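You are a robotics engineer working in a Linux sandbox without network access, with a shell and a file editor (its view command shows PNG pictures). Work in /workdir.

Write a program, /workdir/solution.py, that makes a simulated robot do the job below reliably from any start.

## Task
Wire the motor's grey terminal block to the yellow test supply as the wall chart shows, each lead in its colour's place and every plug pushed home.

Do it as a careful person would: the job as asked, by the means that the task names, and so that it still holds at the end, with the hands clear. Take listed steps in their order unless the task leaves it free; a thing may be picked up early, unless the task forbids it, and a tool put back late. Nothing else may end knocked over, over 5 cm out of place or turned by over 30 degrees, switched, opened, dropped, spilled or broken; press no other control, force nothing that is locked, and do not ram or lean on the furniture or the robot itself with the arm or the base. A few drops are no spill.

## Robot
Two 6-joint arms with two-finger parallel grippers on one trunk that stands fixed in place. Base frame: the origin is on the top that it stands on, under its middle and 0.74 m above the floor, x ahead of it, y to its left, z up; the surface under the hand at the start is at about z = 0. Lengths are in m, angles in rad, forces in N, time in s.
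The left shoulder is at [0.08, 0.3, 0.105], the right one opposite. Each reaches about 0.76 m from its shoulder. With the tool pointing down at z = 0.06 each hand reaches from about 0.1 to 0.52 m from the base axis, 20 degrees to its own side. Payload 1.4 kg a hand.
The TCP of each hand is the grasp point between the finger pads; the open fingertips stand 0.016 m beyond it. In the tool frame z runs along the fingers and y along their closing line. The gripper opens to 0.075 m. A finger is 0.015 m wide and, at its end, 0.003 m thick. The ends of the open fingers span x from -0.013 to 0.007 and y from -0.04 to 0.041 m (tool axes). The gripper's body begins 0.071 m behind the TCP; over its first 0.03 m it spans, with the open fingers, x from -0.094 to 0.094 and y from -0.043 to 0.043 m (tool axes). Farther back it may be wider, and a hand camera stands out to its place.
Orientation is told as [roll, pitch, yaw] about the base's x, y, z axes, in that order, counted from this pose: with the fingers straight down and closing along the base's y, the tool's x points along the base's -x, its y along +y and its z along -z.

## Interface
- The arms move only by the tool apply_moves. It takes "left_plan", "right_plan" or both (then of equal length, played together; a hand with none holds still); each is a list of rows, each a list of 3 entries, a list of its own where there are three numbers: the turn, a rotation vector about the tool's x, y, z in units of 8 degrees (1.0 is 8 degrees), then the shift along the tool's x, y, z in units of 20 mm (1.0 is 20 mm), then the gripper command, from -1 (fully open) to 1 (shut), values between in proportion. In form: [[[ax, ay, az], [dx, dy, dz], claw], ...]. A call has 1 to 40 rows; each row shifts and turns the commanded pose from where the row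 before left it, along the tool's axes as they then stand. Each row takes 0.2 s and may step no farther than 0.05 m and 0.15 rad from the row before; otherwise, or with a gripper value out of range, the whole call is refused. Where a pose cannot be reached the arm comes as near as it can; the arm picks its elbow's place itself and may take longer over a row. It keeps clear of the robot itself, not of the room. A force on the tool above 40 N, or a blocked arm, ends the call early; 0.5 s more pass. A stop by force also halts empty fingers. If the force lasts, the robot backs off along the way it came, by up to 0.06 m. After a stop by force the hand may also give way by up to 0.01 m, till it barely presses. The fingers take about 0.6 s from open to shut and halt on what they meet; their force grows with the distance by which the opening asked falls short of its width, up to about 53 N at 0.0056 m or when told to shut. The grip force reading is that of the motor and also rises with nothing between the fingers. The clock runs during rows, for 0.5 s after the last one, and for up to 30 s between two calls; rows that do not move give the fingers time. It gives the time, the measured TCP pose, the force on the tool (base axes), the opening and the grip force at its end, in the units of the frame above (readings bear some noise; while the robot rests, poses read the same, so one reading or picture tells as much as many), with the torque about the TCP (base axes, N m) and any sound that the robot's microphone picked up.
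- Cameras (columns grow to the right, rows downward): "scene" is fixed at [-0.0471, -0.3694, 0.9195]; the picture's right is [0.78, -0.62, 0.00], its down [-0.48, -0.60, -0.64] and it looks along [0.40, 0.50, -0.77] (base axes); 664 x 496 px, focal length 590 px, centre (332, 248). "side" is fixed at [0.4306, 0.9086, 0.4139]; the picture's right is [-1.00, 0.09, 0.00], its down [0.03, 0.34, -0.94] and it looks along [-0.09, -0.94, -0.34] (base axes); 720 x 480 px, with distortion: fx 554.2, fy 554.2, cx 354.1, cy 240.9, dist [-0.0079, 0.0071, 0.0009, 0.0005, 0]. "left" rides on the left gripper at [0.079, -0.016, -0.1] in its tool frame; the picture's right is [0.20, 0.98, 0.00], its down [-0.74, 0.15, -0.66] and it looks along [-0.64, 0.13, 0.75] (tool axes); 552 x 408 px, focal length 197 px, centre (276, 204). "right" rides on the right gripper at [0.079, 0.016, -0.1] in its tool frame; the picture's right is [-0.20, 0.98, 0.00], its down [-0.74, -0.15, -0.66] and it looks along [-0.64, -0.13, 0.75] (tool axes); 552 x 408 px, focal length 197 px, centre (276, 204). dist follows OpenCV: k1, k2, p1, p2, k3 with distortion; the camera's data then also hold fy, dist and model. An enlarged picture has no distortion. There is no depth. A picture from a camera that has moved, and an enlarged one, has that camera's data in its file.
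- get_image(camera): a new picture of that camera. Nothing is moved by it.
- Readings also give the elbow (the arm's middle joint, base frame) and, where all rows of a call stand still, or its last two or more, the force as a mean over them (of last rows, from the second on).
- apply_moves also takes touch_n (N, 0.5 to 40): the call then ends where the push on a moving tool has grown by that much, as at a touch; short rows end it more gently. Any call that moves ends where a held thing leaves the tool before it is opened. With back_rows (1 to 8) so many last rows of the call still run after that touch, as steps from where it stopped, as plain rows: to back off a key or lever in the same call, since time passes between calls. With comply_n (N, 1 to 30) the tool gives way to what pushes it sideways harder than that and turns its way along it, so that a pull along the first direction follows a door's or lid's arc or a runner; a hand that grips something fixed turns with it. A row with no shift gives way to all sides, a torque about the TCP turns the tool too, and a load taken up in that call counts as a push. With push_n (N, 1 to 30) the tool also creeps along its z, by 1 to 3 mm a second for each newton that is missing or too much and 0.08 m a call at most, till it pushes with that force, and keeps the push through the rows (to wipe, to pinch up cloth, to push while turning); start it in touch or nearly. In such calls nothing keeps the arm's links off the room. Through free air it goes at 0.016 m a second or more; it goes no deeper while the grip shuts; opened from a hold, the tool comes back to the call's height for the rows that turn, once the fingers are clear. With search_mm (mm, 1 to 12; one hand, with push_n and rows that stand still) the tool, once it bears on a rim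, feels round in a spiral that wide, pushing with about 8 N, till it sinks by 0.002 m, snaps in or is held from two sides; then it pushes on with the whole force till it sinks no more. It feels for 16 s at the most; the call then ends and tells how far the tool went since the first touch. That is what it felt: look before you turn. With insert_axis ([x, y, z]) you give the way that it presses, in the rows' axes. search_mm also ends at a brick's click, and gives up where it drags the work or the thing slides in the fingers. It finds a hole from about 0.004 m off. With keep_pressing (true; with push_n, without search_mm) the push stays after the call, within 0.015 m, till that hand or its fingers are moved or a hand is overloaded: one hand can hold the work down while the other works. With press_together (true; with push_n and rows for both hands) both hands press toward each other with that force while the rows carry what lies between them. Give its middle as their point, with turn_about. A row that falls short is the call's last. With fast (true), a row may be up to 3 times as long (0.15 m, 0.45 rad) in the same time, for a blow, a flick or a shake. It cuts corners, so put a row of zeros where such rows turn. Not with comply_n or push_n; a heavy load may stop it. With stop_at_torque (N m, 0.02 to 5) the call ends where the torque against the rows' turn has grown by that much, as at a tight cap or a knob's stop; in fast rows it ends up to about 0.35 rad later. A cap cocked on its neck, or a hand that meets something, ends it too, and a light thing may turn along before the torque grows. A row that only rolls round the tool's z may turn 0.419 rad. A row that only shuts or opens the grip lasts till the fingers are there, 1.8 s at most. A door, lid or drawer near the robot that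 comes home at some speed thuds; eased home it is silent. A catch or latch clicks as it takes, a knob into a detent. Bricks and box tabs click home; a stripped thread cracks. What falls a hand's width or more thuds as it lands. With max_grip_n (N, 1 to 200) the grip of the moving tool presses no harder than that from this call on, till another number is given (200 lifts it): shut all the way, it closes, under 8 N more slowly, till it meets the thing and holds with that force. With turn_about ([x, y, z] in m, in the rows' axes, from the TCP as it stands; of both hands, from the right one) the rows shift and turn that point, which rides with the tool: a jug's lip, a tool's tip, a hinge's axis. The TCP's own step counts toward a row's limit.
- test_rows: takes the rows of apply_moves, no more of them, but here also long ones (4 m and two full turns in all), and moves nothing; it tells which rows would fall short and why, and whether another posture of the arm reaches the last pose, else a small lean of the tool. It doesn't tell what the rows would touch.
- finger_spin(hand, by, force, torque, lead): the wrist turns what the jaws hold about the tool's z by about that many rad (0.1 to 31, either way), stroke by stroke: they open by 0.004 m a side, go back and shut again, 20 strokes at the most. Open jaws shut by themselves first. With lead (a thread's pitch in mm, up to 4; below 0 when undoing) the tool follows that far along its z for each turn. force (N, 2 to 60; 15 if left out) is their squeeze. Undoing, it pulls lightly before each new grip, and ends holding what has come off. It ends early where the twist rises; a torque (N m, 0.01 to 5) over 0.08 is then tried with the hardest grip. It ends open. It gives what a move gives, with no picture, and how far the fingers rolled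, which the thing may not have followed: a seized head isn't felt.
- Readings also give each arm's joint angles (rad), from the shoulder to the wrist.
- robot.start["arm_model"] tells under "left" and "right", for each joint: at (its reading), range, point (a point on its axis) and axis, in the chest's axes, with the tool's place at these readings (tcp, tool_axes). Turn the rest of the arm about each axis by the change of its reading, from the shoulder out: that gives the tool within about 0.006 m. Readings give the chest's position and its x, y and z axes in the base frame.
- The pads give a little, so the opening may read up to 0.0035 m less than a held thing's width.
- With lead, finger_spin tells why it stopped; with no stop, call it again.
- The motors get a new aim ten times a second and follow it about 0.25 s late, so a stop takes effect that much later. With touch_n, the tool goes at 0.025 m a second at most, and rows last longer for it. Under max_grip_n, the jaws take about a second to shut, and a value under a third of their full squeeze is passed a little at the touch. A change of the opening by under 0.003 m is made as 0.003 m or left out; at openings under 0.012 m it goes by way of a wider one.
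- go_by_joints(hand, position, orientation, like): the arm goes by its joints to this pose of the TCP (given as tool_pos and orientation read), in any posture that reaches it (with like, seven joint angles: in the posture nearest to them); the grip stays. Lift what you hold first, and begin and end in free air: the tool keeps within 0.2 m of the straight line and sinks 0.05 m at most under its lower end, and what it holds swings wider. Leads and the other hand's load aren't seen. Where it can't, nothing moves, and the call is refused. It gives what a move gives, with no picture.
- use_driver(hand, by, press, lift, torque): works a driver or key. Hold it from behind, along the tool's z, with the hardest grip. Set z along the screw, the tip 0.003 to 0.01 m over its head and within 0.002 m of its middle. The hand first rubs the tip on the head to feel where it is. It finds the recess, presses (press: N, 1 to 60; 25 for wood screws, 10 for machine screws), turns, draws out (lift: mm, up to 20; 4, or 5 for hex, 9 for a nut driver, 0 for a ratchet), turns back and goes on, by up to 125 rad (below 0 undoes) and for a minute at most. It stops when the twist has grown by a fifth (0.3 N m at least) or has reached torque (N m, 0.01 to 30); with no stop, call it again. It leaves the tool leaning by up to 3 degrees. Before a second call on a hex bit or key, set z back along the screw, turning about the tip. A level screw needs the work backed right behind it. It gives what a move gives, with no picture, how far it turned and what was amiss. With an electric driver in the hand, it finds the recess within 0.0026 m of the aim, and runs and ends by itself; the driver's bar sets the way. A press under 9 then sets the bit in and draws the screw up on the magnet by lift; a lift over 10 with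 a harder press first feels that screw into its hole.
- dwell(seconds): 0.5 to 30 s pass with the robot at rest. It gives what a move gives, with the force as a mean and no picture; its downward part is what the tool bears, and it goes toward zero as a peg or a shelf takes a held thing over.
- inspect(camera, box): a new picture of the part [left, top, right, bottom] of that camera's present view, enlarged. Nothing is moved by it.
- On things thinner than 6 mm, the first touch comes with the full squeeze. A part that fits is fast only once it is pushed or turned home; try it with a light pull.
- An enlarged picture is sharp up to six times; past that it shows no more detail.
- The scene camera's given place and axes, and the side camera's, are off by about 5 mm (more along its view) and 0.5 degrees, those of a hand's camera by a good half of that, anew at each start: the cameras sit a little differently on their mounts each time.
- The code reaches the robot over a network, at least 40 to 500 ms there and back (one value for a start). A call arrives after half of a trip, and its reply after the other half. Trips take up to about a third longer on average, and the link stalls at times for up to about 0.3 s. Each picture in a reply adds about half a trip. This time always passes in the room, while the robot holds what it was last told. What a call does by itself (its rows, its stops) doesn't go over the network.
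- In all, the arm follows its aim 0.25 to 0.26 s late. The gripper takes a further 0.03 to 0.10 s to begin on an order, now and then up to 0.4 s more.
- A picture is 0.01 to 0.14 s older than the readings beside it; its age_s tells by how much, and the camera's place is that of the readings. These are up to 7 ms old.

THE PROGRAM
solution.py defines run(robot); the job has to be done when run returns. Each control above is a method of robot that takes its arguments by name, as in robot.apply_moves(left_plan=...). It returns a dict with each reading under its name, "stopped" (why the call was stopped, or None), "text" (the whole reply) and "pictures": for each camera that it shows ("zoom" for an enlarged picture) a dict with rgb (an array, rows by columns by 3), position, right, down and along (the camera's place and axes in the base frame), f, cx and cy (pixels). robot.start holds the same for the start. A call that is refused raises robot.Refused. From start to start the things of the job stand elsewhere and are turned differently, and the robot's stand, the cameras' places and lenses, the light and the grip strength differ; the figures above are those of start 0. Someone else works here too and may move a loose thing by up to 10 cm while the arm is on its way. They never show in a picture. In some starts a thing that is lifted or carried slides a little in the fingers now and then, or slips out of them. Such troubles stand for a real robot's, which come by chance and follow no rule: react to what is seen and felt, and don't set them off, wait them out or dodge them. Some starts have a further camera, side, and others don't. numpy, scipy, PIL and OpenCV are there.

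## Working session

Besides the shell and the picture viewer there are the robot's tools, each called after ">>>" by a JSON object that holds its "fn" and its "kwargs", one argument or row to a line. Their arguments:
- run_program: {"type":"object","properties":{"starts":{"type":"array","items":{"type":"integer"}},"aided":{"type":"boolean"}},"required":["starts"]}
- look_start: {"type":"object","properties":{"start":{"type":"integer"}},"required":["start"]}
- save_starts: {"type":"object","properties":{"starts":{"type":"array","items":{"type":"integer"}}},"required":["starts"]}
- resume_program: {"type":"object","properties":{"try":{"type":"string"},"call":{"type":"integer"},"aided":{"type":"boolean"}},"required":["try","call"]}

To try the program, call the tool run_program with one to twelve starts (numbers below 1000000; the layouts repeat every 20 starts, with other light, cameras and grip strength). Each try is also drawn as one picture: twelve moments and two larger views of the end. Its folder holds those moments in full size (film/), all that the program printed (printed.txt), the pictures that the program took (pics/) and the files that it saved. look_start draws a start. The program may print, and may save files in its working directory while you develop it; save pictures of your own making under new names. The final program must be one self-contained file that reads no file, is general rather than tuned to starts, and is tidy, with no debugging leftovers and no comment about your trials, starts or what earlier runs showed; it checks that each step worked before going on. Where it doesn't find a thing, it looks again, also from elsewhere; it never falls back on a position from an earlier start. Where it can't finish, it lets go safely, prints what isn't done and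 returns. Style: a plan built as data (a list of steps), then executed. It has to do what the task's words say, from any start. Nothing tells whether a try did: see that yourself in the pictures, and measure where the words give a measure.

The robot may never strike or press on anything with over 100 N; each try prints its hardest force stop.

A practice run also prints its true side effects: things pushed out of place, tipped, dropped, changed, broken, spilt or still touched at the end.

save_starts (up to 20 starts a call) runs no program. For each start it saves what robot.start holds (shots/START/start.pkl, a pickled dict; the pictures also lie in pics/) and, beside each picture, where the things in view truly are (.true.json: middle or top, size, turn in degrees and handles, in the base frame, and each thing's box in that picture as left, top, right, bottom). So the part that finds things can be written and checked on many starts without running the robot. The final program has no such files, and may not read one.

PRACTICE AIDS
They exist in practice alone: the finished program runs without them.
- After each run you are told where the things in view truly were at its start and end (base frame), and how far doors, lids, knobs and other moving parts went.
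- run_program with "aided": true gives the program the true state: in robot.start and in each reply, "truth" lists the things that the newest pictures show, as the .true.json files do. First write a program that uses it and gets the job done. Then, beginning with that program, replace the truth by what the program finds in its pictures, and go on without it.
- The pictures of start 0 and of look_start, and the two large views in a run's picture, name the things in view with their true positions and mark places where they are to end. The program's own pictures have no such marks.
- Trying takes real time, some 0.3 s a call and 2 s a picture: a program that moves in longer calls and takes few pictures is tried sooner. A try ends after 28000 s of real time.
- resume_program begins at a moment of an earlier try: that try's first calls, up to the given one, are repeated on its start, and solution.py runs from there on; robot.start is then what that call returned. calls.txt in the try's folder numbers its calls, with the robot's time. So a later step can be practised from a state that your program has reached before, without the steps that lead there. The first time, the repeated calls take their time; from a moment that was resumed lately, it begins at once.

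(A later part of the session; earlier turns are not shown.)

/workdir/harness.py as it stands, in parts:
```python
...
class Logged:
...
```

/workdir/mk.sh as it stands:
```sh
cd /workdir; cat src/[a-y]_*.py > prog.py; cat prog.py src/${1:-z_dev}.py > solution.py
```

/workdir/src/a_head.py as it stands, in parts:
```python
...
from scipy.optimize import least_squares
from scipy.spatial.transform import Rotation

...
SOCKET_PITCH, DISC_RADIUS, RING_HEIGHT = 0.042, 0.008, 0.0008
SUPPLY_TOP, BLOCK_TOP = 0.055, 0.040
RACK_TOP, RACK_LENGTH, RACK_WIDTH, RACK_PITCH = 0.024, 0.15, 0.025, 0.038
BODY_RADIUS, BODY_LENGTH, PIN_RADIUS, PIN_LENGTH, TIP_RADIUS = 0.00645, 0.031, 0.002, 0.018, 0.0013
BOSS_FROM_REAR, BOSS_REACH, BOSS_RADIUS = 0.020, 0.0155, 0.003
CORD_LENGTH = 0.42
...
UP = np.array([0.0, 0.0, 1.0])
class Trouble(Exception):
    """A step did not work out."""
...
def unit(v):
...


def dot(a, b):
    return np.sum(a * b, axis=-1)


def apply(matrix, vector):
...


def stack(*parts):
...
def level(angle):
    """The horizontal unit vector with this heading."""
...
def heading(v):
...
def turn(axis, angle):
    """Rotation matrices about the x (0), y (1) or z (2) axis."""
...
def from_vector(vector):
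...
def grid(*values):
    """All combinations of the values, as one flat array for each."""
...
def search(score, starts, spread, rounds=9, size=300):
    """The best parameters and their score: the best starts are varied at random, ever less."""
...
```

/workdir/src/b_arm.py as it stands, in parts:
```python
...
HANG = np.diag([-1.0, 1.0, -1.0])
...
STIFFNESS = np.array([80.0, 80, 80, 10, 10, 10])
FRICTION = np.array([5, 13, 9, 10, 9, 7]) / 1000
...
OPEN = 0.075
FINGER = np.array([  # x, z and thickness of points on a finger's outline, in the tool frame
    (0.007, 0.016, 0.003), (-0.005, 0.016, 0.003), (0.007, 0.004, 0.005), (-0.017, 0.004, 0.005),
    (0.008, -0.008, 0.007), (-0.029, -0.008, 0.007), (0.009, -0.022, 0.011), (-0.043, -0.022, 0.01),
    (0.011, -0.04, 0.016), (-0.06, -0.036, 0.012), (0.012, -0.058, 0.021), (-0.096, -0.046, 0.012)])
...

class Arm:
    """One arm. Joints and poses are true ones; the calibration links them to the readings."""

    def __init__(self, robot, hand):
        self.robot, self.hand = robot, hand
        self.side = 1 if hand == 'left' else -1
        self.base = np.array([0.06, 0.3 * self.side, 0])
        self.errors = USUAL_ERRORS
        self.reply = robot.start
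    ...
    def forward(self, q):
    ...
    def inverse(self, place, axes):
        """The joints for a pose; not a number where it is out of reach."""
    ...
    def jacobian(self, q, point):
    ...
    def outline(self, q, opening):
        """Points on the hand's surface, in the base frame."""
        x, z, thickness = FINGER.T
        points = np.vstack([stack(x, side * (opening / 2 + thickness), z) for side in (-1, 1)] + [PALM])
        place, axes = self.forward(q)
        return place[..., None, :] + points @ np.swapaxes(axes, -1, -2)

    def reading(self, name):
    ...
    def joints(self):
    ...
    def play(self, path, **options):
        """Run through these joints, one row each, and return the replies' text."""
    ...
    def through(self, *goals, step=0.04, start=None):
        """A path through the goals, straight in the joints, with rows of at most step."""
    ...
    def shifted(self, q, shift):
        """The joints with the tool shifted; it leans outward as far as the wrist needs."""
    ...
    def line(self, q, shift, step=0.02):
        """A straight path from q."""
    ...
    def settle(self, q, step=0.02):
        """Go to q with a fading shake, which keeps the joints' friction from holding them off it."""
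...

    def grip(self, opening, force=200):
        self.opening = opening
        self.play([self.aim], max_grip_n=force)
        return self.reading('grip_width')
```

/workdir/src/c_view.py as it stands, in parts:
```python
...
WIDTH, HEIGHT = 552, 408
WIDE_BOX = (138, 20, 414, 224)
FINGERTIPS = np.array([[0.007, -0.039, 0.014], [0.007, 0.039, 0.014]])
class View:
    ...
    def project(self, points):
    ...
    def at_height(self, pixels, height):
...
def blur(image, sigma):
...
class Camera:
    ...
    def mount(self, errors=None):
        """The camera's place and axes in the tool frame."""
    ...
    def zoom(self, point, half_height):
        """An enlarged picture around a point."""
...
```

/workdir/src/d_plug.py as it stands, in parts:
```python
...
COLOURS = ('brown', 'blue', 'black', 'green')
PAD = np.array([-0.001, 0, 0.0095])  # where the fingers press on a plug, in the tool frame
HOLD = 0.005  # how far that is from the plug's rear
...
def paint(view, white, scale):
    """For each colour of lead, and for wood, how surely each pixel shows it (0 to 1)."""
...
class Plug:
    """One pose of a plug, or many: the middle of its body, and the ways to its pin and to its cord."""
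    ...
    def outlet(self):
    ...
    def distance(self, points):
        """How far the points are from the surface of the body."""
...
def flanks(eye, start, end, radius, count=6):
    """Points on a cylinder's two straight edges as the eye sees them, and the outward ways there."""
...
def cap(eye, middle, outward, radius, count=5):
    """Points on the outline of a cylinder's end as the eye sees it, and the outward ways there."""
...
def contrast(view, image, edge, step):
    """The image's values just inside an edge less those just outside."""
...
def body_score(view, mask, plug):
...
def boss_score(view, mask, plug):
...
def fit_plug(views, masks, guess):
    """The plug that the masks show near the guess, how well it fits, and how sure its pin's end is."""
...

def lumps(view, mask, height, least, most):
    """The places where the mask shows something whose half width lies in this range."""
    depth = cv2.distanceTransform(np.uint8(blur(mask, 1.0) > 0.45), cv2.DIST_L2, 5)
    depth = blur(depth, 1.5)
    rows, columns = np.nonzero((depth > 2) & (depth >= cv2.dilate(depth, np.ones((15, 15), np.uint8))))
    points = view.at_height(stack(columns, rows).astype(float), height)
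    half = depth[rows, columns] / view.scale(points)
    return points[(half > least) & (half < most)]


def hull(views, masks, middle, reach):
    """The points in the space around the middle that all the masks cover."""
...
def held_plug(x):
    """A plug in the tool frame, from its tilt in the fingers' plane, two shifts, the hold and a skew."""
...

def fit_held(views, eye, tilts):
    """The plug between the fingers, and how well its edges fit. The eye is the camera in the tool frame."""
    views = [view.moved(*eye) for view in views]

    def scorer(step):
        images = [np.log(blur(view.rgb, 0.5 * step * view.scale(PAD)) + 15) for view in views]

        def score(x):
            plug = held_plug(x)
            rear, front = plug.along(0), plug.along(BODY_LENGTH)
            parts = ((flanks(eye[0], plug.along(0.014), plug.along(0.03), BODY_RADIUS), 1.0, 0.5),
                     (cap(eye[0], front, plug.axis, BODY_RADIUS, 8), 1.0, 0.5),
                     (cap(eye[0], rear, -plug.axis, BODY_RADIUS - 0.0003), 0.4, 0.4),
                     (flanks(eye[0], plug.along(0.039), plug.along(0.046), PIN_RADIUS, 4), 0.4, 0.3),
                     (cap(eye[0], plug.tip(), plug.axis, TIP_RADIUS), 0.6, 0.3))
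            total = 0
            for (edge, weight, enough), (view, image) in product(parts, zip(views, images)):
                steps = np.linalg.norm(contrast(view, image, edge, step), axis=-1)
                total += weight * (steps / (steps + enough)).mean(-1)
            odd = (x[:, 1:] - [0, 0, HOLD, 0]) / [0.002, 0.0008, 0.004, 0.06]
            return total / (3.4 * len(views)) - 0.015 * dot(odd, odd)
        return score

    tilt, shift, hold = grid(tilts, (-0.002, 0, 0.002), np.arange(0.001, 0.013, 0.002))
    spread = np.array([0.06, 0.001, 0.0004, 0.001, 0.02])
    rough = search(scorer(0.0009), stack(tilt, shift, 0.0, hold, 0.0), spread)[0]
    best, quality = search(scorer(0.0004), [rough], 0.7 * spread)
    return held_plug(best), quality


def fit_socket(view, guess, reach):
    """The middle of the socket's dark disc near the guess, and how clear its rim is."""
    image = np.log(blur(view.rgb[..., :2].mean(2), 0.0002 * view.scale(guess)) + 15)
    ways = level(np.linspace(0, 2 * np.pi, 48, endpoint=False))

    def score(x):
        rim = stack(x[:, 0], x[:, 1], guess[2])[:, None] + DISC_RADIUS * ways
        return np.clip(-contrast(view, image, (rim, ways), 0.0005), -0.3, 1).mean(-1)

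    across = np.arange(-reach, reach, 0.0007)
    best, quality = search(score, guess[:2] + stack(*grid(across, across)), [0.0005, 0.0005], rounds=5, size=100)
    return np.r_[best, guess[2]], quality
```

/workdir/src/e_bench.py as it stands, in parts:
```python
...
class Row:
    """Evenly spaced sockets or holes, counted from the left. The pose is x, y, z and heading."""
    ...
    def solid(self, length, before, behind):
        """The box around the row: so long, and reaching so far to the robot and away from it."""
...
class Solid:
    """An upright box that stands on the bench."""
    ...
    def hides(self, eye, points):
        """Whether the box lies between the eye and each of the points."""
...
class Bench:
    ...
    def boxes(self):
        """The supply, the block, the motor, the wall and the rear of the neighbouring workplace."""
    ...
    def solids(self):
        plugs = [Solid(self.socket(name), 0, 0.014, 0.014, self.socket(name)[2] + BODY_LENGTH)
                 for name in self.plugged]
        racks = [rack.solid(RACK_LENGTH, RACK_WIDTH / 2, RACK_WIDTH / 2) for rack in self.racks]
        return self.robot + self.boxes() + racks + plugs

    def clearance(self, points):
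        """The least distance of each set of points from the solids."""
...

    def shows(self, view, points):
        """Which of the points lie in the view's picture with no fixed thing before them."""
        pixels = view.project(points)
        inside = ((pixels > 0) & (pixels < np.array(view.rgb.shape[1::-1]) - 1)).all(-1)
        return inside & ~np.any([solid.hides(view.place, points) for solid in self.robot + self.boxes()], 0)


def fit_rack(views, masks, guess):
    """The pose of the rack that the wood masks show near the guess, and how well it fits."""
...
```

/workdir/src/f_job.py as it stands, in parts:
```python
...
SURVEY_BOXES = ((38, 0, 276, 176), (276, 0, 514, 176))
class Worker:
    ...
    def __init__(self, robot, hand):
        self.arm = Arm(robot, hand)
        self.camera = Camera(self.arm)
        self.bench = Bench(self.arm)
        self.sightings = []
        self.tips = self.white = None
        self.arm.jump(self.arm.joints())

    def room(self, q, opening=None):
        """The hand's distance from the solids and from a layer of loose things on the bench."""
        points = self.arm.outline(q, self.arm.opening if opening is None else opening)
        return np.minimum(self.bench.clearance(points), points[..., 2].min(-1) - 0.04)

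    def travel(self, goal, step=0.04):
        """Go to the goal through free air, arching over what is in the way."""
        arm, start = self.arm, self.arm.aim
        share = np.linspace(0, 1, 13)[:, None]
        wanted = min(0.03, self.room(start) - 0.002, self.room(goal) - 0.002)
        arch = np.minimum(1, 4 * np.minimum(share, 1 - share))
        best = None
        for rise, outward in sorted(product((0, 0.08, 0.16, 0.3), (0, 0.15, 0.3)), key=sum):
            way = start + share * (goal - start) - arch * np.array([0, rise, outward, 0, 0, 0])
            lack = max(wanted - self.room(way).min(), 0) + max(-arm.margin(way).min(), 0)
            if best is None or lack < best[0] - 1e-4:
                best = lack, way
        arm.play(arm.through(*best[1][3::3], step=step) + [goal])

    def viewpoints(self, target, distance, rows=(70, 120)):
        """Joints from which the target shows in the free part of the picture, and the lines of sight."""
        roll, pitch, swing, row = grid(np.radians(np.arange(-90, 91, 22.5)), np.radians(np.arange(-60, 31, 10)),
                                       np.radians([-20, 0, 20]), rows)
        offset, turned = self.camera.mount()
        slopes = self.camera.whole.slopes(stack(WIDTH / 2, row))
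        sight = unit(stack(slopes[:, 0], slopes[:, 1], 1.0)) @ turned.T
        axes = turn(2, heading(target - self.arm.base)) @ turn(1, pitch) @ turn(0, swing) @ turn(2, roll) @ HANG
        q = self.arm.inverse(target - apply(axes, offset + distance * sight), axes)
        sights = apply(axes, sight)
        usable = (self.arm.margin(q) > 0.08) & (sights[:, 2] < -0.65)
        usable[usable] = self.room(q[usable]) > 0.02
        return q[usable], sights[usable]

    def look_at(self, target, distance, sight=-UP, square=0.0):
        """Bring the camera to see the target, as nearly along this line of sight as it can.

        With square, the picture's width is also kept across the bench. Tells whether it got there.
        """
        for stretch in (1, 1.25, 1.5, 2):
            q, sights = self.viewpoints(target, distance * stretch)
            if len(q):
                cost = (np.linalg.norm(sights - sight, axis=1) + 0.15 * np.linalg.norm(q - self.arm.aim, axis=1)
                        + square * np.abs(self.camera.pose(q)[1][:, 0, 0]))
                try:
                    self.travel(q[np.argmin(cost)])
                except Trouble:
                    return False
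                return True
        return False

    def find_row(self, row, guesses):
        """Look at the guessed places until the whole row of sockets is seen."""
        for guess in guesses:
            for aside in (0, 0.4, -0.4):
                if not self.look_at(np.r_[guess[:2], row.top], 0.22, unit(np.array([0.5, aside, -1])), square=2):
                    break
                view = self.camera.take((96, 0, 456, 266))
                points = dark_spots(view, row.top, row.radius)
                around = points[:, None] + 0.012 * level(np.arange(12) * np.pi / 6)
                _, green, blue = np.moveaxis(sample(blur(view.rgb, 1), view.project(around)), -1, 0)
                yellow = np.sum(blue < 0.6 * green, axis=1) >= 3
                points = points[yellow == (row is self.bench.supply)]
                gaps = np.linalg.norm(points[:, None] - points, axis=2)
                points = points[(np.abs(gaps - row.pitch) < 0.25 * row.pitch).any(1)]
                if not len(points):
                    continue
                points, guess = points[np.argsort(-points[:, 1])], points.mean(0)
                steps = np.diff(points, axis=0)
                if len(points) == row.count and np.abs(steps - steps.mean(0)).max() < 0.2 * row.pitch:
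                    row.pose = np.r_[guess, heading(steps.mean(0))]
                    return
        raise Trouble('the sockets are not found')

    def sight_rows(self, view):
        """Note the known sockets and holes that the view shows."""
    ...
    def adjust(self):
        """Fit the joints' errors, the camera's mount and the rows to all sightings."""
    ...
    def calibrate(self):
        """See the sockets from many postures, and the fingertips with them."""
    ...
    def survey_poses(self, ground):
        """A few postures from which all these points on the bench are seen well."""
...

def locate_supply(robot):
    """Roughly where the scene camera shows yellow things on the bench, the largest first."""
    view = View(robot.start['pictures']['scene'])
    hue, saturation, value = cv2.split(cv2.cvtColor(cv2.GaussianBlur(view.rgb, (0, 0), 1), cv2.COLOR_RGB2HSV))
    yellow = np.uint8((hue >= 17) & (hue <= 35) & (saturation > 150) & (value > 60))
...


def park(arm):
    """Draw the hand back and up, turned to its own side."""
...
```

View /workdir/v/a.png

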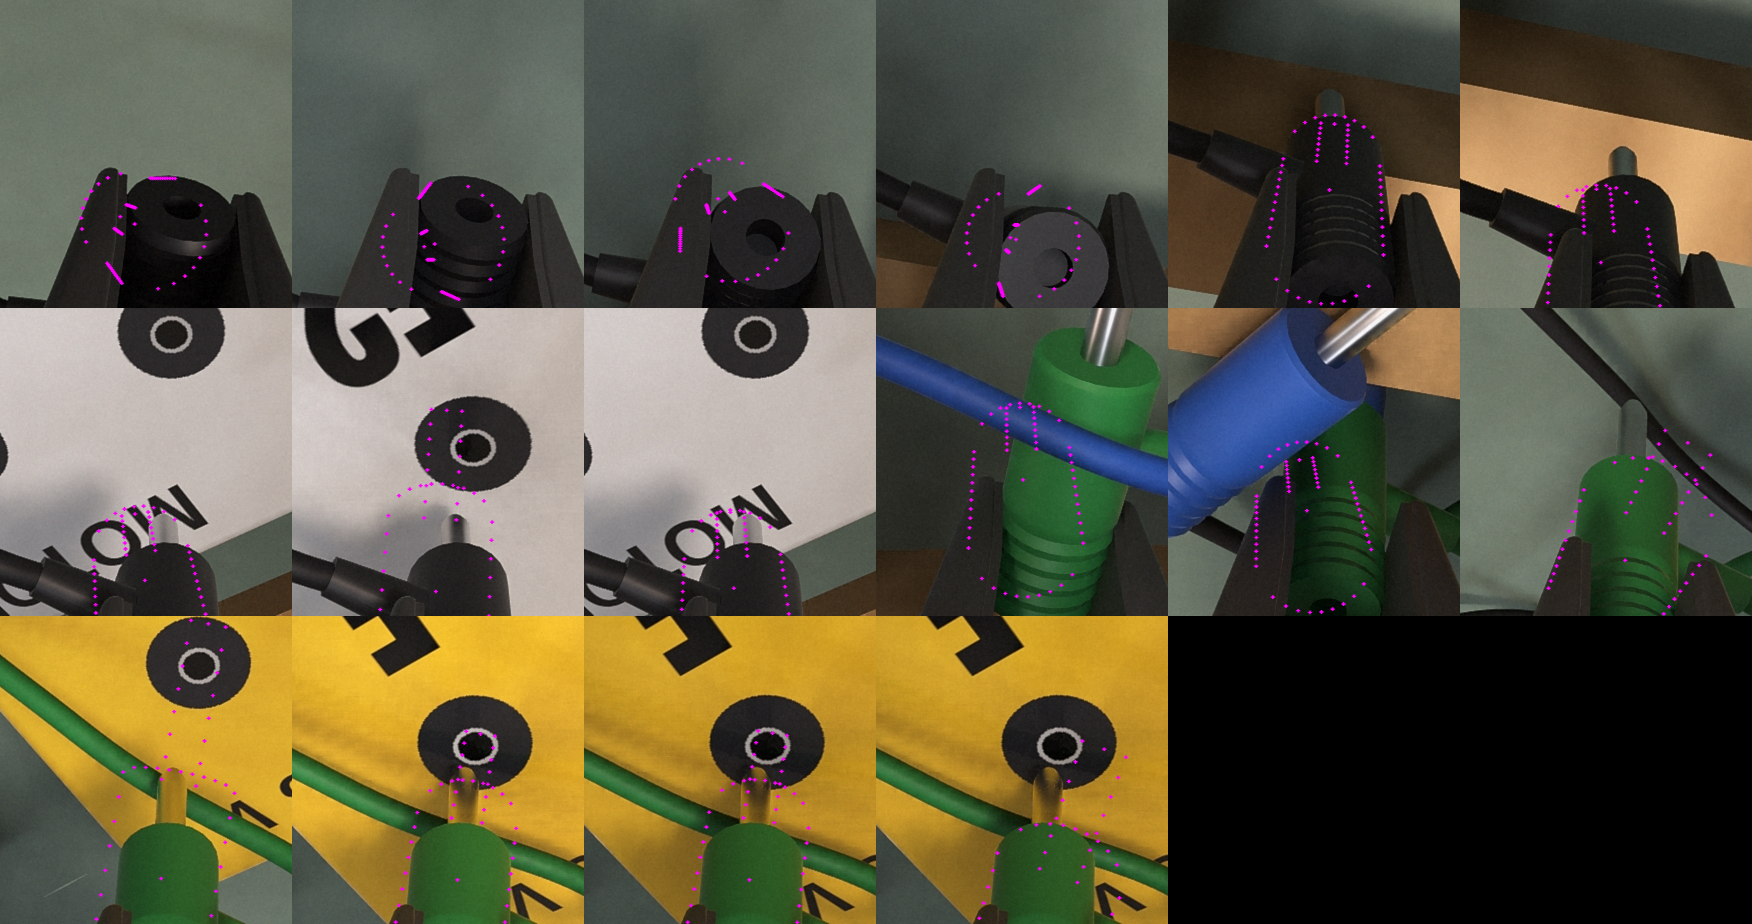

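```bash
cd /workdir; python3 - <<'E'
def sub(f,a,b):
    s=open(f).read(); assert a in s,(f,a); open(f,'w').write(s.replace(a,b))
def between(f,a,b,new):
    s=open(f).read(); i=s.index(a); j=s.index(b,i) if b else len(s); open(f,'w').write(s[:i]+new+s[j:])
between('src/d_plug.py','def fit_held','def fit_socket','''def fit_held(views, masks):
    """The plug between the fingers and how well it fits, from views given in the tool frame."""
    eye, scale = views[0].place, views[0].scale(PAD)
    masks = [blur(mask, 0.0005 * scale) for mask in masks]
    images = [np.log(blur(view.rgb, 0.0002 * scale) + 15) for view in views]

    def oddness(x):
        odd = (x[:, 1:] - [0, 0, HOLD, 0]) / [0.002, 0.001, 0.004, 0.06]
        return 0.012 * dot(odd, odd)

    def body(plug):
        return (flanks(eye, plug.along(0.022), plug.along(BODY_LENGTH), BODY_RADIUS, 4),
                cap(eye, plug.along(BODY_LENGTH), plug.axis, BODY_RADIUS, 8))

    def by_colour(x):
        edges = body(held_plug(x))
        return np.mean([contrast(view, mask, edge, 0.0012).mean(-1)
                        for view, mask in zip(views, masks) for edge in edges], 0) - oddness(x)

    def by_edges(x):
        plug = held_plug(x)
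        edges = (*body(plug), cap(eye, plug.along(0), -plug.axis, BODY_RADIUS - 0.0005),
                 flanks(eye, plug.along(0.039), plug.along(0.046), PIN_RADIUS, 4),
                 cap(eye, plug.tip(), plug.axis, TIP_RADIUS))
        total = 0
        for (edge, weight), (view, image) in product(zip(edges, (0.25, 0.3, 0.1, 0.15, 0.2)), zip(views, images)):
            steps = np.linalg.norm(contrast(view, image, edge, 0.0004), axis=-1)
            total += weight * (steps / (steps + 0.3)).mean(-1) / len(views)
        return total + 0.5 * by_colour(x)

    tilt, shift, hold = grid(np.radians(np.arange(-30, 75, 3)), (-0.002, 0, 0.002), np.arange(0.001, 0.013, 0.002))
    rough, quality = search(by_colour, stack(tilt, shift, 0.0, hold, 0.0), [0.05, 0.001, 0.0005, 0.001, 0.02])
    return held_plug(search(by_edges, [rough], [0.03, 0.001, 0.0003, 0.0015, 0.015], rounds=14)[0]), quality


''')
# arm additions
sub('src/b_arm.py','''    def grip(self''','''    def glide(self, path, **options):
        """Run through a path, leading each joint by its friction."""
        steps = np.diff([self.aim, *path], axis=0)
        lead = FRICTION * np.tanh(4 * steps / (np.abs(steps).max(1, keepdims=True) + 1e-9) * 2)
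        return self.play(list(path + lead) + [path[-1] + lead[-1]], **options)

    def place_of(self, point):
        place, axes = self.pose()
        return place + axes @ point

    def relax(self):
        """Ask for the joints as they are, so that the arm pushes on nothing."""
        self.play([self.joints()])

    def trim(self, point, goal, way=None, within=0.0004):
        """Bend the wrist until a point of the tool would come to the goal by going on this way.

        Without a way, it is the one that the shoulder alone gives.
        """
        for _ in range(10):
            q = self.joints()
            rates = self.jacobian(q, point)
            rates = stack(rates[:, 3], rates[:, 4], rates[:, 1] if way is None else way)
            bend = np.linalg.solve(rates, goal - self.place_of(point))[:2]
            wanted = np.abs(bend) * np.linalg.norm(rates[:, :2], axis=0) > within
            if not wanted.any() or np.abs(bend).max() > 0.15:
                break
            lead = np.sign(bend) * np.maximum(np.sign(bend) * (self.aim - q)[3:5], 0.6 * FRICTION[3:5])
            q[3:5] += wanted * (bend + lead)
            self.play([q])
        self.relax()

    def nod(self, point, height):
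        """Bring a point of the tool to this height by the shoulder alone."""
        q = self.joints()
        change = (height - self.place_of(point)[2]) / self.jacobian(q, point)[2, 1]
        goal = self.aim.copy()
        goal[1] = q[1] + change + np.sign(change) * FRICTION[1]
        self.play(self.through(goal, step=0.005) + [goal])

    def grip(self''')
sub('src/b_arm.py','''        self.play([self.aim], max_grip_n=force)''','''        self.play([self.aim] * 2, max_grip_n=force)''')
sub('src/b_arm.py',"np.tanh(4 * steps / (np.abs(steps).max(1, keepdims=True) + 1e-9) * 2)","np.tanh(8 * steps / (np.abs(steps).max(1, keepdims=True) + 1e-9))")
between('src/b_arm.py','FINGER = np','class Arm','''FINGER = np.array([  # along a finger from its end: z, the lowest and the highest x, and the thickness
    (0.016, -0.005, 0.007, 0.003), (0.004, -0.017, 0.007, 0.005), (-0.008, -0.029, 0.008, 0.007),
    (-0.022, -0.043, 0.009, 0.011), (-0.036, -0.06, 0.011, 0.016), (-0.046, -0.096, 0.012, 0.018)])
PALM = np.vstack([stack(*grid(np.linspace(-0.096, 0.012, 5), np.linspace(-0.045, 0.045, 5), -0.062)),
                  stack(*grid((0.05, 0.094), (-0.03, 0, 0.03), -0.09))])


def finger_profile(z):
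    return [np.interp(-z, -FINGER[:, 0], column) for column in FINGER.T[1:]]


def fingers_meet(points, opening, spare):
    """Which of the points, in the tool frame, lie between or in the fingers."""
    x, y, z = np.moveaxis(points, -1, 0)
    low, high, thickness = finger_profile(z)
    return (x > low - spare) & (x < high + spare) & (np.abs(y) < opening / 2 + thickness + spare) & (z < 0.016 + spare)


''')
sub('src/b_arm.py','''        x, z, thickness = FINGER.T
        points = np.vstack([stack(x, side * (opening / 2 + thickness), z) for side in (-1, 1)] + [PALM])
''','''        z, share, side = grid((0.016, 0.01, 0.004, -0.002, -0.008, -0.022, -0.036, -0.046), (0, 0.5, 1), (-1, 1))
        low, high, thickness = finger_profile(z)
        points = np.vstack([stack(low + share * (high - low), side * (opening / 2 + thickness), z), PALM])
''')
sub('src/e_bench.py',"Solid(self.socket(name), 0, 0.014, 0.014,","Solid(self.socket(name), 0, 0.018, 0.018,")
sub('src/e_bench.py','''    def shows(self''','''    def on_bench(self, points):
        """Which of the points lie in the open part of the bench before the sockets."""
        middle = (self.supply.pose[:3] + self.block.pose[:3]) / 2
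        local = (points - middle) @ turn(2, self.block.pose[3] + np.pi / 2)
        return (np.abs(local[..., :2] - [-0.16, 0]) < [0.24, 0.4]).all(-1) & np.all(
            [solid.distance(points) > 0 for solid in self.robot + self.boxes()], 0)

    def shows(self''')

# worker
f='src/f_job.py'
sub(f,'''        self.tips = self.white = None
''','''        self.tips = self.white = self.tour = None
        self.load = np.zeros((0, 3))
        self.leads, self.guesses = {}, {}
''')
between(f,'    def room(','    def travel','''    def room(self, q, opening=None):
        """The distance of the hand and its load from the solids and from a layer of loose things."""
        place, axes = self.arm.forward(q)
        points = np.concatenate([self.arm.outline(q, self.arm.opening if opening is None else opening),
                                 place[..., None, :] + self.load @ np.swapaxes(axes, -1, -2)], -2)
        return np.minimum(self.bench.clearance(points), points[..., 2].min(-1) - 0.04)

''')
sub(f,'rows=(70, 120)','rows=(80, 120)')
between(f,'    def look_at','    def find_row','''    def approach(self, q, shift, stop=0.0):
        """Travel to q shifted by so much, and come in straight until stop is left of the way."""
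        near = self.arm.shifted(q, unit(shift) * stop)
        path = self.arm.line(q, shift)
        self.travel(path[-1])
        place = self.arm.forward(q)[0]
        self.arm.play([p for p in path[::-1] if np.linalg.norm(self.arm.forward(p)[0] - place) > stop] + [near])
        return near

    def look_at(self, target, distance, sight=-UP, square=0.0, unlike=None):
        """Bring the camera to see the target, as nearly along this line of sight as it can.

        With square, the picture's width is kept across the bench; unlike is a line of sight to keep
        away from. Returns the line of sight, or None if it did not get there.
        """
        around = target + np.vstack([0.015 * level(np.arange(6) * np.pi / 3), 0 * UP]) + 0.002 * UP
        for stretch in (1, 1.25, 1.5, 2):
            q, sights = self.viewpoints(target, distance * stretch)
            if not len(q):
                continue
            eyes, axes = self.camera.pose(q)
            hidden = np.any([solid.hides(eyes[:, None], around) for solid in self.bench.solids()], 0).mean(-1)
            cost = (np.linalg.norm(sights - sight, axis=1) + 0.15 * np.linalg.norm(q - self.arm.aim, axis=1)
                    + square * np.abs(axes[:, 0, 0]) + 4 * hidden)
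            if unlike is not None:
                cost += 3 * np.maximum(0.65 - np.linalg.norm(sights - unlike, axis=1), 0)
            try:
                self.travel(q[np.argmin(cost)])
            except Trouble:
                return None
            return sights[np.argmin(cost)]
        return None

    def look_around(self, target, half_height, count=2):
        """Enlarged views of the target from different sides."""
        self.arm.grip(0)
        views, last = [], None
        for angle in np.pi / 2 + np.arange(count) * 2 * np.pi / count:
            sight = unit(0.35 * level(heading(target - self.arm.base) + angle) - UP)
            last = self.look_at(target, 0.2, sight, unlike=last)
            if last is not None:
                views.append(self.camera.zoom(target, half_height))
        return views

''')
sub(f,"if not self.look_at(np.r_[guess[:2], row.top], 0.22, unit(np.array([0.5, aside, -1])), square=2):","if self.look_at(np.r_[guess[:2], row.top], 0.22, unit(np.array([0.5, aside, -1])), square=2) is None:")
sub(f,'''

def locate_supply''','''
    def survey(self):
        """Look over the bench; note where the leads lie and, the likeliest first, where plugs may."""
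        bench = self.bench
        if self.tour is None:
            ground = stack(*grid(np.arange(-0.38, 0.06, 0.025), np.arange(-0.38, 0.36, 0.025)), 0.005)
            ground += (bench.supply.pose[:3] + bench.block.pose[:3]) / 2 * [1, 1, 0]
            self.tour = self.survey_poses(ground[bench.clearance(ground[:, None]) > 0.01])
        if abs(self.tour[-1][0] - self.arm.aim[0]) < abs(self.tour[0][0] - self.arm.aim[0]):
            self.tour.reverse()
        self.arm.grip(0)
        views = []
        for q in self.tour:
            try:
                self.travel(q)
            except Trouble:
                continue
            views += [self.camera.take(box) for box in SURVEY_BOXES]
        paints = [paint(view, self.white, view.focal / 0.27) for view in views]
        for colour in COLOURS:
            lead, fits = [], []
            for view, masks in zip(views, paints):
                rows, columns = np.nonzero(blur(masks[colour], 1.5)[::4, ::4] > 0.75)
                points = view.at_height(4.0 * stack(columns, rows), 0.004)
                lead.append(points[self.seen_well(view, points)])
                points = lumps(view, masks[colour], 0.008, 0.0038, 0.011)
                fits += [fit_plug([view], [masks[colour]], point) for point in points[self.seen_well(view, points)]]
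            self.leads[colour] = np.unique(np.round(np.vstack(lead) / 0.004), axis=0) * 0.004
            self.guesses[colour] = []
            for plug, quality, sure in sorted(fits, key=lambda fit: -fit[1] - 0.05 * min(fit[2], 2)):
                if quality > 0.55 and all(np.linalg.norm((plug.middle - other)[:2]) > 0.018
                                          for other in self.guesses[colour]):
                    self.guesses[colour].append(plug.middle)
        return views, paints

    def seen_well(self, view, points):
        steep = unit(view.place - points)[:, 2] > 0.5
        return steep & self.bench.on_bench(points) & self.bench.shows(view, points)

    def find_racks(self, views, paints):
        """Find the wooden racks in the survey, and take their holes into the calibration."""
        bench, masks = self.bench, [blur(masks['wood'], 2) for masks in paints]
        points = [lumps(view, mask, RACK_TOP, 0.008, 0.025) for view, mask in zip(views, masks)]
        points = np.vstack([some[self.seen_well(view, some)] for view, some in zip(views, points)])
        fits = []
        while len(points):
            fits.append(fit_rack(views, masks, points[0]))
            pose = fits[-1][0]
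            points = points[1:][Solid(pose, pose[3], RACK_LENGTH, RACK_WIDTH, RACK_TOP).distance(points[1:]) > 0.02]
        for pose, quality in sorted(fits, key=lambda fit: -fit[1]):
            if quality > 0.68 and all(np.linalg.norm(pose[:2] - rack.pose[:2]) > 0.1 for rack in bench.racks):
                bench.racks.append(Row(4, RACK_PITCH, RACK_TOP, RACK_HOLE))
                bench.racks[-1].pose = pose
        if not bench.racks:
            raise Trouble('no rack is found')
        for rack in bench.racks:
            for view in self.look_around(rack.pose[:3], 0.075, count=4):
                self.sight_rows(view)
        self.adjust()


def locate_supply''')
sub('src/a_head.py',"RACK_TOP, RACK_LENGTH, RACK_WIDTH, RACK_PITCH = 0.024, 0.15, 0.025, 0.038","RACK_TOP, RACK_LENGTH, RACK_WIDTH, RACK_PITCH, RACK_HOLE = 0.024, 0.15, 0.025, 0.038, 0.0023")
E
cat > src/g_wirer.py <<'E'
# ---------------------------------------------------------------------------- handling the leads

Grasp = namedtuple('Grasp', 'cost joints opening tilt')
Find = namedtuple('Find', 'plug grasp clutter')
LEVER = BODY_LENGTH + PIN_LENGTH - HOLD
PIVOT_HEIGHT = 0.012


def upright_axes(axis, roll):
    """The tool's axes with which an axis in the tool points straight down, for each roll."""
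    hung = HANG @ axis
    return turn(2, roll) @ from_vector(unit(np.cross(hung, -UP) + 1e-12) * np.arccos(-hung[2])) @ HANG


def tilt_of(held):
    return np.arctan2(held.axis[0], held.axis[2])


class Wirer(Worker):
    """Picks plugs up, turns them upright and plugs them in."""

    def __init__(self, robot, hand):
        super().__init__(robot, hand)
        self.colour = self.held = self.cord_side = None
        self.held_views = []

    def anchor(self, colour):
        """Where the lead is plugged in, or None."""
        names = [name for name, plugged in self.bench.plugged.items() if plugged == colour]
        return self.bench.socket(names[0]) + 0.011 * UP if names else None

    def tension(self, colour, points):
        """How far the points lie beyond what the lead easily spans."""
        anchor = self.anchor(colour)
        if anchor is None:
            return np.zeros(points.shape[:-1])
        return np.maximum(np.linalg.norm(points - anchor, axis=-1) - 0.8 * CORD_LENGTH, 0)

    def crowding(self, points, colours=COLOURS, reach=0.03):
        """How near leads lie to each of the points, from 0 to 1."""
        leads = np.vstack([self.leads[colour] for colour in colours] + [[9, 9, 9]])
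        return np.maximum(1 - cKDTree(leads[:, :2]).query(points[..., :2])[0] / reach, 0)

    # picking up

    def clutter(self, views, middle, reach):
        """The views' masks, and for each colour the points that its lead takes up."""
        paints = [paint(view, self.white, view.scale(middle)) for view in views]
        points = {colour: hull(views, [masks[colour] for masks in paints], middle, reach) for colour in COLOURS}
        return paints, {colour: some[self.bench.clearance(some[:, None]) > 0.003] for colour, some in points.items()}

    def examine(self, colour, guess):
        """The plug near the guess with its best grasp, or None if there is no plug."""
        for count in (2, 3):
            views = self.look_around(guess, 0.055, count)
            if len(views) < 2:
                continue
            paints, clutter = self.clutter(views, guess, 0.05)
            plug, quality, sure = fit_plug(views, [masks[colour] for masks in paints], guess)
            if quality < 0.5:
                return None
            if quality > 0.66 and sure > 0.7:
                if abs(plug.axis[2]) < 0.15 and plug.middle[2] < BODY_RADIUS + 0.006:
                    plug = Plug(np.r_[plug.middle[:2], BODY_RADIUS], unit(plug.axis * [1, 1, 0]), plug.boss)
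                return Find(plug, self.plan_grasp(plug, np.vstack(list(clutter.values()))), clutter)
            guess = plug.middle
        return None

    def best_grasp(self, points, axes, cost, clutter, openings):
        """Of the tool's axes with the pads at the points, the cheapest with room for the fingers."""
        arm = self.arm
        places = points - apply(axes, PAD)
        ends = stack(*grid(FINGER[0, 1:3], (-0.01, 0.01), FINGER[0, 0]))
        sunk = np.maximum(-(places[:, None] + ends @ np.swapaxes(axes, 1, 2))[..., 2].min(1), 0)
        places = places + sunk[:, None] * UP
        q = arm.inverse(places, axes)
        cost = cost + 150 * sunk + 5 * np.maximum(0.12 - arm.margin(q), 0)
        best = None
        usable = np.flatnonzero((arm.margin(q) > 0.04) & (sunk < 0.0035))
        for k, (worse, opening) in product(usable[np.argsort(cost[usable])][:150], enumerate(openings)):
            outline = arm.outline(q[k], opening)
            room = min(self.bench.clearance(outline), outline[-len(PALM):, 2].min() - 0.012)
            caught = fingers_meet((clutter - places[k]) @ axes[k], opening, 0.0015).sum()
            total = cost[k] + 0.4 * worse + caught / 8 + 300 * max(0.005 - room, 0)
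            if room > 0.0015 and caught < 16 and (best is None or total < best[0]):
                best = total, k, q[k], opening
        return best

    def plan_grasp(self, plug, clutter):
        """How to take the plug by its rear end, or None."""
        first = unit(np.cross(UP, plug.axis) + 1e-3 * plug.boss)
        swing, tilt = grid(np.radians(np.arange(0, 360, 10)), np.radians(np.arange(-120, 121, 7.5)))
        y = np.outer(np.cos(swing), first) + np.outer(np.sin(swing), np.cross(plug.axis, first))
        across = np.cross(y, plug.axis)
        axes = stack(np.outer(np.sin(tilt), plug.axis) + np.cos(tilt)[:, None] * across, y,
                     np.outer(np.cos(tilt), plug.axis) - np.sin(tilt)[:, None] * across)
        boss = plug.outlet() - np.outer((0, 0.004, 0.008), plug.boss) - 0.8 * BOSS_RADIUS * plug.axis
        free = ~fingers_meet((boss - plug.along(HOLD)) @ axes + PAD, 0.02, 0).any(1)
        usable = (axes[:, 2, 2] < -0.7) & free
        axes, tilt = axes[usable], tilt[usable]
        cost = (2 * (1 + axes[:, 2, 2]) + 2 * np.abs(axes[:, 2, 1]) + 0.25 * np.abs(tilt - 0.26)
                + 0.8 * (1 - np.abs(axes[:, :, 1] @ plug.boss)))
        own = (plug.distance(clutter) < 0.003) | (np.linalg.norm(clutter[:, None] - boss, axis=2).min(1) < 0.007)
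        best = self.best_grasp(plug.along(HOLD), axes, cost, clutter[~own], (0.026, 0.021))
        return best and Grasp(best[0], best[2], best[3], tilt[best[1]])

    def way_up(self, q):
        """The steepest way up that keeps in the plane of the fingers."""
        closing = self.arm.forward(q)[1][:, 1]
        return unit(UP - closing[2] * closing)

    def close_on(self, q, force):
        """From just above, bring the open fingers down to q and shut them; returns the width."""
        arm, up = self.arm, self.way_up(q)
        place, axes = arm.forward(q)
        goal = place + axes @ PAD
        arm.settle(arm.shifted(q, 0.026 * up))
        arm.trim(PAD, goal, up, within=0.001)
        arm.glide(arm.line(arm.aim, up * (goal - arm.place_of(PAD))[2] / up[2] + 0.006 * up, step=0.008))
        arm.trim(PAD, goal, up, within=0.0006)
        deeper = 0.005 if goal[2] < 0.011 else 0
        arm.glide(arm.line(arm.aim, up * (goal - arm.place_of(PAD))[2] / up[2] - deeper * up, step=0.005))
        return arm.grip(0, force)

    def rise(self, height, aside=0 * UP):
        """Lift the fingers' ends straight to this height."""
        q = self.arm.joints()
        lift = max(height - self.arm.place_of(PAD)[2], 0.005)
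        self.arm.play(self.arm.line(q, lift * self.way_up(q) + aside))

    def pick(self, colour, find):
        """Take the plug by its rear end and lift it."""
        arm, (plug, grasp, _) = self.arm, find
        arm.grip(grasp.opening)
        self.approach(grasp.joints, 0.07 * self.way_up(grasp.joints), stop=0.03)
        view = self.camera.zoom(plug.middle, 0.035)
        seen, quality = refit_plug(view, paint(view, self.white, view.scale(plug.middle))[colour], plug)
        if quality < 0.45:
            raise Trouble('the plug has moved')
        place, axes = arm.forward(grasp.joints)
        spin = turn(2, (heading(seen.axis) - heading(plug.axis) + np.pi) % (2 * np.pi) - np.pi)
        q = arm.inverse(seen.along(HOLD) + spin @ (place - plug.along(HOLD)), spin @ axes)
        if arm.margin(q) < 0.01:
            raise Trouble('the plug is out of reach')
        self.colour = colour
        self.close_on(q, 20)
        self.check_grip()
        self.take_hold(held_plug(np.array([grasp.tilt, 0, 0, HOLD, 0])))
        self.cord_side = np.sign(plug.boss @ axes[:, 1])
        self.rise(0.09)
        self.check_grip()

    def take_hold(self, held):
        self.held = held
        self.load = np.array([held.tip(), held.along(BODY_LENGTH)])

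    def check_grip(self):
        if not 0.0095 < self.arm.reading('grip_width') < 0.0142:
            raise Trouble('the plug is not between the fingers')

    # turning upright

    def see_held(self, fresh=False):
        """Measure how the plug sits in the fingers, from this view and the earlier ones."""
        self.check_grip()
        view = self.camera.take(HELD_BOX).moved(*self.camera.mount())
        self.held_views = ([] if fresh else self.held_views[-2:]) + [view]
        masks = [paint(view, self.white, 2.5 * view.scale(PAD))[self.colour] for view in self.held_views]
        held, quality = fit_held(self.held_views, masks)
        if quality > 0.4:
            self.take_hold(held)
        return quality > 0.4

    def pivot_path(self, face, inward, side, leans, slants):
        """The joints that bring the pin to the rack's face and sweep it from one slant to the next."""
        share = np.array([0, 0, 0.25, 0.5, 0.7, 0.85, 1])
        lean, slant = (np.interp(share, (0, 1), ends)[:, None] for ends in (leans, slants))
        x, z = side * (np.cos(lean) * inward - np.sin(lean) * UP), -np.cos(lean) * UP - np.sin(lean) * inward
        axes = stack(x, np.cross(z, x), z)
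        lever = np.linalg.norm(self.held.tip() - PAD)
        pads = face + PIVOT_HEIGHT * UP - PIN_RADIUS * inward - lever * (np.sin(slant) * inward - np.cos(slant) * UP)
        pads[0] -= 0.01 * inward
        return self.arm.inverse(pads - apply(axes, PAD), axes)

    def plan_pivot(self, target):
        """The best path on any rack that turns the plug in the fingers to the target tilt."""
        arm, tilt, best = self.arm, tilt_of(self.held), None
        side = 1 if tilt > target else -1
        others = [colour for colour in COLOURS if colour != self.colour]
        first_slants = [slant for slant in np.radians([45, 55, 35, 25]) if abs(side * tilt - slant) < 0.9]
        for rack, facing, along, first, last in product(
                self.bench.racks, (-1, 1), np.arange(-0.06, 0.061, 0.01), first_slants[:2], np.radians([8, 20])):
            inward = facing * level(rack.pose[3] + np.pi / 2)
            face = rack.pose[:3] * [1, 1, 0] + along * level(rack.pose[3]) - RACK_WIDTH / 2 * inward
            path = self.pivot_path(face, inward, side, (side * tilt - first, side * target - last), (first, last))
            margin = arm.margin(path).min()
            if margin < 0.06:
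                continue
            outline = arm.outline(path, 0.013)
            room = min(self.bench.clearance(outline).min(), outline[..., 2].min() - 0.008)
            ground = face - np.outer(np.arange(-0.01, 0.05, 0.01), inward)
            cost = (10 * max(0.2 - margin, 0) + 100 * max(0.02 - room, 0) + 50 * self.tension(self.colour, face)
                    + 2 * self.crowding(ground, others).max() + 2 * np.linalg.norm(face - arm.place_of(PAD)))
            if room > 0.004 and (best is None or cost < best[0]):
                best = cost, path, inward
        if best is None:
            raise Trouble('no rack can be reached to turn the plug on')
        return best[1:]

    def pivot(self, target):
        """Lean the pin on a rack with a light grip, so that the plug turns in the fingers."""
        arm = self.arm
        path, inward = self.plan_pivot(target)
        self.approach(path[0], 0.06 * UP)
        arm.grip(0, 6)
        lead = np.zeros(6)
        for q in (*path, path[-1], path[-1]):
            arm.play(arm.through(q + lead, step=0.006) + [q + lead])
            lead = np.clip(lead + 0.8 * (q - arm.joints()), -0.08, 0.08)
        arm.relax()
        arm.grip(0)
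        self.take_hold(held_plug(np.array([target, 0, 0, HOLD, 0])))
        arm.play(arm.line(arm.joints(), 0.005 * UP - 0.015 * inward))
        self.rise(0.1)

    def plan_insertion(self, held, socket):
        """The cost and the tool's axes for putting the plug, held like this, into the socket."""
        arm = self.arm
        axes = upright_axes(held.axis, np.radians(np.arange(0, 360, 5)))
        hover, touch, home = (arm.inverse(socket + height * UP - apply(axes, held.tip()), axes)
                              for height in (0.02, 0, -PIN_LENGTH))
        margin = np.min([arm.margin(q) for q in (hover, touch, home)], 0)
        room = self.bench.clearance(arm.outline(np.nan_to_num(home), 0.026))
        cord = self.cord_side * axes[:, :, 1] @ level(self.bench.block.pose[3] - np.pi / 2)
        cost = 1 - cord + 15 * np.maximum(0.15 - margin, 0) + 100 * np.maximum(0.01 - room, 0)
        cost[(margin < 0.04) | (room < 0.003)] = np.inf
        return cost.min(), axes[np.argmin(cost)]

    def turn_upright(self, name):
        """Turn the plug in the fingers until the socket can be reached with it upright."""
        socket = self.bench.socket(name)
        targets = np.radians([16, 20, 24, 28, 32])
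        costs = [max(self.plan_insertion(held_plug(np.array([target + off, 0, 0, HOLD, 0])), socket)[0]
                     for off in (-0.06, 0.06)) + 3 * target for target in targets]
        for tries_left in (3, 2, 1, 0):
            if 0.1 < tilt_of(self.held) < 0.65 and self.plan_insertion(self.held, socket)[0] < np.inf:
                return
            if tries_left:
                self.pivot(targets[np.argmin(costs)])
                if not self.see_held(fresh=True):
                    break
        raise Trouble('the plug does not turn upright')

    # plugging in

    def see_socket(self, socket):
        """Where the socket shows from here, or None if it is hidden."""
        seen, quality = fit_socket(self.camera.zoom(socket, 0.02), socket, 0.008)
        return seen if quality > 0.3 else None

    def hover(self, socket):
        """Settle with the pin above the socket; returns the tool's axes for plugging in."""
        arm = self.arm
        cost, axes = self.plan_insertion(self.held, socket)
        if cost == np.inf:
            raise Trouble('the socket is out of reach')
        q = arm.inverse(socket - axes @ self.held.tip(), axes)
        q[1] += 0.02 / arm.jacobian(q, self.held.tip())[2, 1]
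        if np.abs(q - arm.aim).max() > 0.15:
            self.approach(q, 0.015 * UP + 0.07 * level(self.bench.block.pose[3] - np.pi / 2))
        arm.settle(q)
        return axes

    def push(self, socket, axes, forces):
        """Push down along the pin with each force in turn; tells whether the plug snapped home."""
        arm, tip = self.arm, self.held.tip()
        for force in forces:
            q = arm.inverse(np.r_[socket[:2], arm.place_of(tip)[2]] - axes @ tip, axes)
            if arm.margin(q) < -0.2:
                raise Trouble('the socket is out of reach')
            goal = q - force * arm.jacobian(q, tip)[2] / STIFFNESS
            if 'snap' in arm.play(arm.through(goal, step=0.008) + [goal]):
                return True
        return False

    def guide_in(self, socket):
        """Set the pin into the socket's mouth, correcting by eye; returns the place and the axes."""
        arm = self.arm
        for fresh in (True, False):
            self.hover(socket)
            if not self.see_held(fresh):
                raise Trouble('the plug is not seen in the fingers')
            socket = self.see_socket(socket)
            if socket is None:
                raise Trouble('the socket is hidden')
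        arm.trim(self.held.tip(), socket)
        arm.nod(self.held.tip(), socket[2] + 0.007)
        self.see_held()
        bias = np.zeros(3)
        for guess in (0, 0, 0.002, -0.002, 0.004, -0.004):
            tip = self.held.tip()
            seen = self.see_socket(socket)
            socket = socket if seen is None else seen
            view = self.camera.whole
            goal = socket + bias + guess * level(heading(socket - view.place))
            arm.trim(tip, goal)
            arm.nod(tip, socket[2] - 0.005)
            place, axes = arm.pose()
            view, landed = self.camera.zoom(socket, 0.02), place + axes @ tip
            self.push(landed, axes, (8, 13, 16, 16))
            if arm.place_of(tip)[2] < socket[2] - 0.009:
                return goal, axes
            seen, quality = fit_socket(view, socket, 0.005)
            truly = view.at_height(view.project(landed), socket[2] + RING_HEIGHT)
            bias = (landed - truly + (seen - socket) * (quality > 0.3)) * [1, 1, 0]
            self.push(landed, axes, (5, 0))
            arm.relax()
            arm.nod(tip, landed[2] + 0.007)
            self.check_grip()
        raise Trouble('the pin does not find the socket')

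    def insert(self, name):
        """Put the upright plug into the socket, push it home and let go."""
        place, axes = self.guide_in(self.bench.socket(name))
        home = self.push(place, axes, (20, 24, 27, 30, 32, 34))
        self.push(place, axes, (15, 6, 0, -3, 0))
        if not home:
            raise Trouble('the plug does not snap home')
        self.bench.plugged[name] = self.colour
        self.let_go()

    def let_go(self):
        self.arm.relax()
        self.arm.grip(0.026)
        self.held, self.colour, self.load = None, None, np.zeros((0, 3))
        self.rise(max(0.09, self.arm.place_of(PAD)[2] + 0.04))


E
python3 - <<'E'
def sub(f,a,b):
    s=open(f).read(); assert a in s,(f,a); open(f,'w').write(s.replace(a,b))
sub('src/a_head.py',"from scipy.spatial.transform","from scipy.spatial import cKDTree\nfrom scipy.spatial.transform")
sub('src/c_view.py',"WIDE_BOX = (138, 20, 414, 224)","WIDE_BOX, HELD_BOX = (138, 20, 414, 224), (220, 124, 339, 212)")
sub('src/d_plug.py','def lumps','''def refit_plug(view, mask, plug):
    """The plug as one more view shows it, shifted and turned on the level, and how well it fits."""
    mask = blur(mask, 0.0007 * view.scale(plug.middle))

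    def moved(x):
        spin = turn(2, x[..., 2])
        return Plug(plug.middle + x * [1, 1, 0], apply(spin, plug.axis), apply(spin, plug.boss))

    def score(x):
        return body_score(view, mask, moved(x)) + 0.2 * boss_score(view, mask, moved(x))

    across = np.arange(-0.008, 0.0081, 0.002)
    best, quality = search(score, stack(*grid(across, across, 0.0)), [0.001, 0.001, 0.05])
    return moved(best), quality


def lumps''')
E
cat > src/z_dev.py <<'E'
import sys; sys.path.insert(0,'/workdir')
import harness
def run(robot):
    robot=harness.Logged(robot); harness.trace(globals(),robot)
    try: dev(robot)
    except Exception:
        import traceback; robot.say(traceback.format_exc())
def dev(robot):
    say=robot.say
    g=locate_supply(robot)
    park(Arm(robot,'right'))
    w=Wirer(robot,'left'); b=w.bench
    w.find_row(b.supply,g)
    w.find_row(b.block,[b.supply.pose[:3]+0.245*level(b.supply.pose[3])])
    w.calibrate()
    w.find_racks(*w.survey()); say([r.pose for r in b.racks],len(w.sightings),w.arm.errors,w.camera.errors)
    for colour,name in (('brown','L'),('brown','F1'),('blue','N'),('blue','B2'),('black','F2'),('black','B1'),('green','E'),('green','FR')):
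        try:
            finds=[f for f in (w.examine(colour,g) for g in w.guesses[colour][:2]) if f and f.grasp]
            if not finds: say('NO GRASP',colour); continue
            w.pick(colour,min(finds,key=lambda f:f.grasp.cost))
            w.turn_upright(name); w.insert(name); say('DONE',name)
        except Trouble as e:
            say('TROUBLE',e); w.let_go()
        w.survey()
E
cat >> harness.py <<'E'
def brief(v):
    n=type(v).__name__
    if n=='Plug':
        if v.boss is None: return 'Held(a%.1f rear%s tip%s)'%(np.degrees(np.arctan2(v.axis[0],v.axis[2])),(v.along(0)*1e3).round(1),(v.tip()*1e3).round(1))
        return 'Plug(%s ax%s boss%s)'%((v.middle*1e3).round(0),v.axis.round(2),v.boss.round(1))
    if n=='Grasp': return 'Grasp(c%.2f o%.3f t%.0f)'%(v.cost,v.opening,np.degrees(v.tilt))
    if n=='Find': return 'Find(%s %s)'%(brief(v.plug),brief(v.grasp))
    if n=='View': return 'V%s'%getattr(v,'no','')
    if isinstance(v,(tuple,list)): return '('+' '.join(brief(x) for x in v[:5])+')'
    if isinstance(v,np.ndarray): return str(v.round(4)) if v.size<=6 else '.'
    if isinstance(v,float): return '%.4g'%v
    if isinstance(v,dict): return '.'
    return str(v)
def trace(G,robot):
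    """log calls of the program's main functions; keep what the fits saw in fits.pkl"""
    depth=[0]; fits=open('fits.pkl','wb') if isinstance(robot,Logged) else None
    def wrap(owner,name,method,enter=False):
        get=owner.get if isinstance(owner,dict) else lambda n:getattr(owner,n,None)
        f=get(name)
        if f is None: return
        def g(*a,**k):
            b=a[1:] if method else a
            quiet=name=='fit_plug' and len(a[0])<2
            if enter: robot.say(' '*depth[0]+'>',name,brief(b))
            depth[0]+=1
            try: r=f(*a,**k)
            except G['Trouble'] as e:
                if not getattr(e,'told',0): robot.say(' '*depth[0]+'TROUBLE in',name,e); e.told=1
                raise
            finally: depth[0]-=1
            if quiet: return r
            extra=''
            if name in('trim','nod'): extra='at %s'%((a[0].place_of(a[1])-(a[2] if name=='trim' else [0,0,a[2]]))*1e3).round(1); b=()
            if name=='push': extra='tip %s F %s'%(((a[0].arm.place_of(a[0].held.tip())-a[1])*1e3).round(1),a[0].arm.reading('ft_force')); b=a[3:]
            if not enter or r is not None and name!='survey': robot.say(' '*depth[0]+name,'' if enter else brief(b),'->',brief(r),extra)
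            if name=='survey': robot.say({c:(np.array(v)[:4,:2]*1e3).round().astype(int).tolist() if v else [] for c,v in a[0].guesses.items()})
            if fits and name in('fit_plug','refit_plug','fit_held','fit_socket'):
                vs=a[0] if isinstance(a[0],list) else [a[0]]
                r0=r[0] if name=='fit_socket' else (r[0].middle,r[0].axis,r[0].boss)
                pickle.dump((name,[(v.no,v.place,v.axes) for v in vs],r0,r[1]),fits); fits.flush()
            return r
        if isinstance(owner,dict): owner[name]=g
        else: setattr(owner,name,g)
    take=G['Camera'].take
    def take2(s,box):
        v=take(s,box); v.no=robot.pics-1; return v
    G['Camera'].take=take2
    for n in('fit_plug','refit_plug','fit_held','fit_socket'): wrap(G,n,False)
    for n in('trim','nod'): wrap(G['Arm'],n,True)
    for n in('push','close_on','plan_grasp'): wrap(G['Wirer'],n,True)
    for n in('find_row','calibrate','find_racks','survey','examine','pick','pivot','turn_upright','insert','let_go','relocate','put_down','check','sweep','press_home','recover'): wrap(G['Wirer'],n,True,True)
E
bash mk.sh; python3 -c "import solution"
```

```text
(no output)
```

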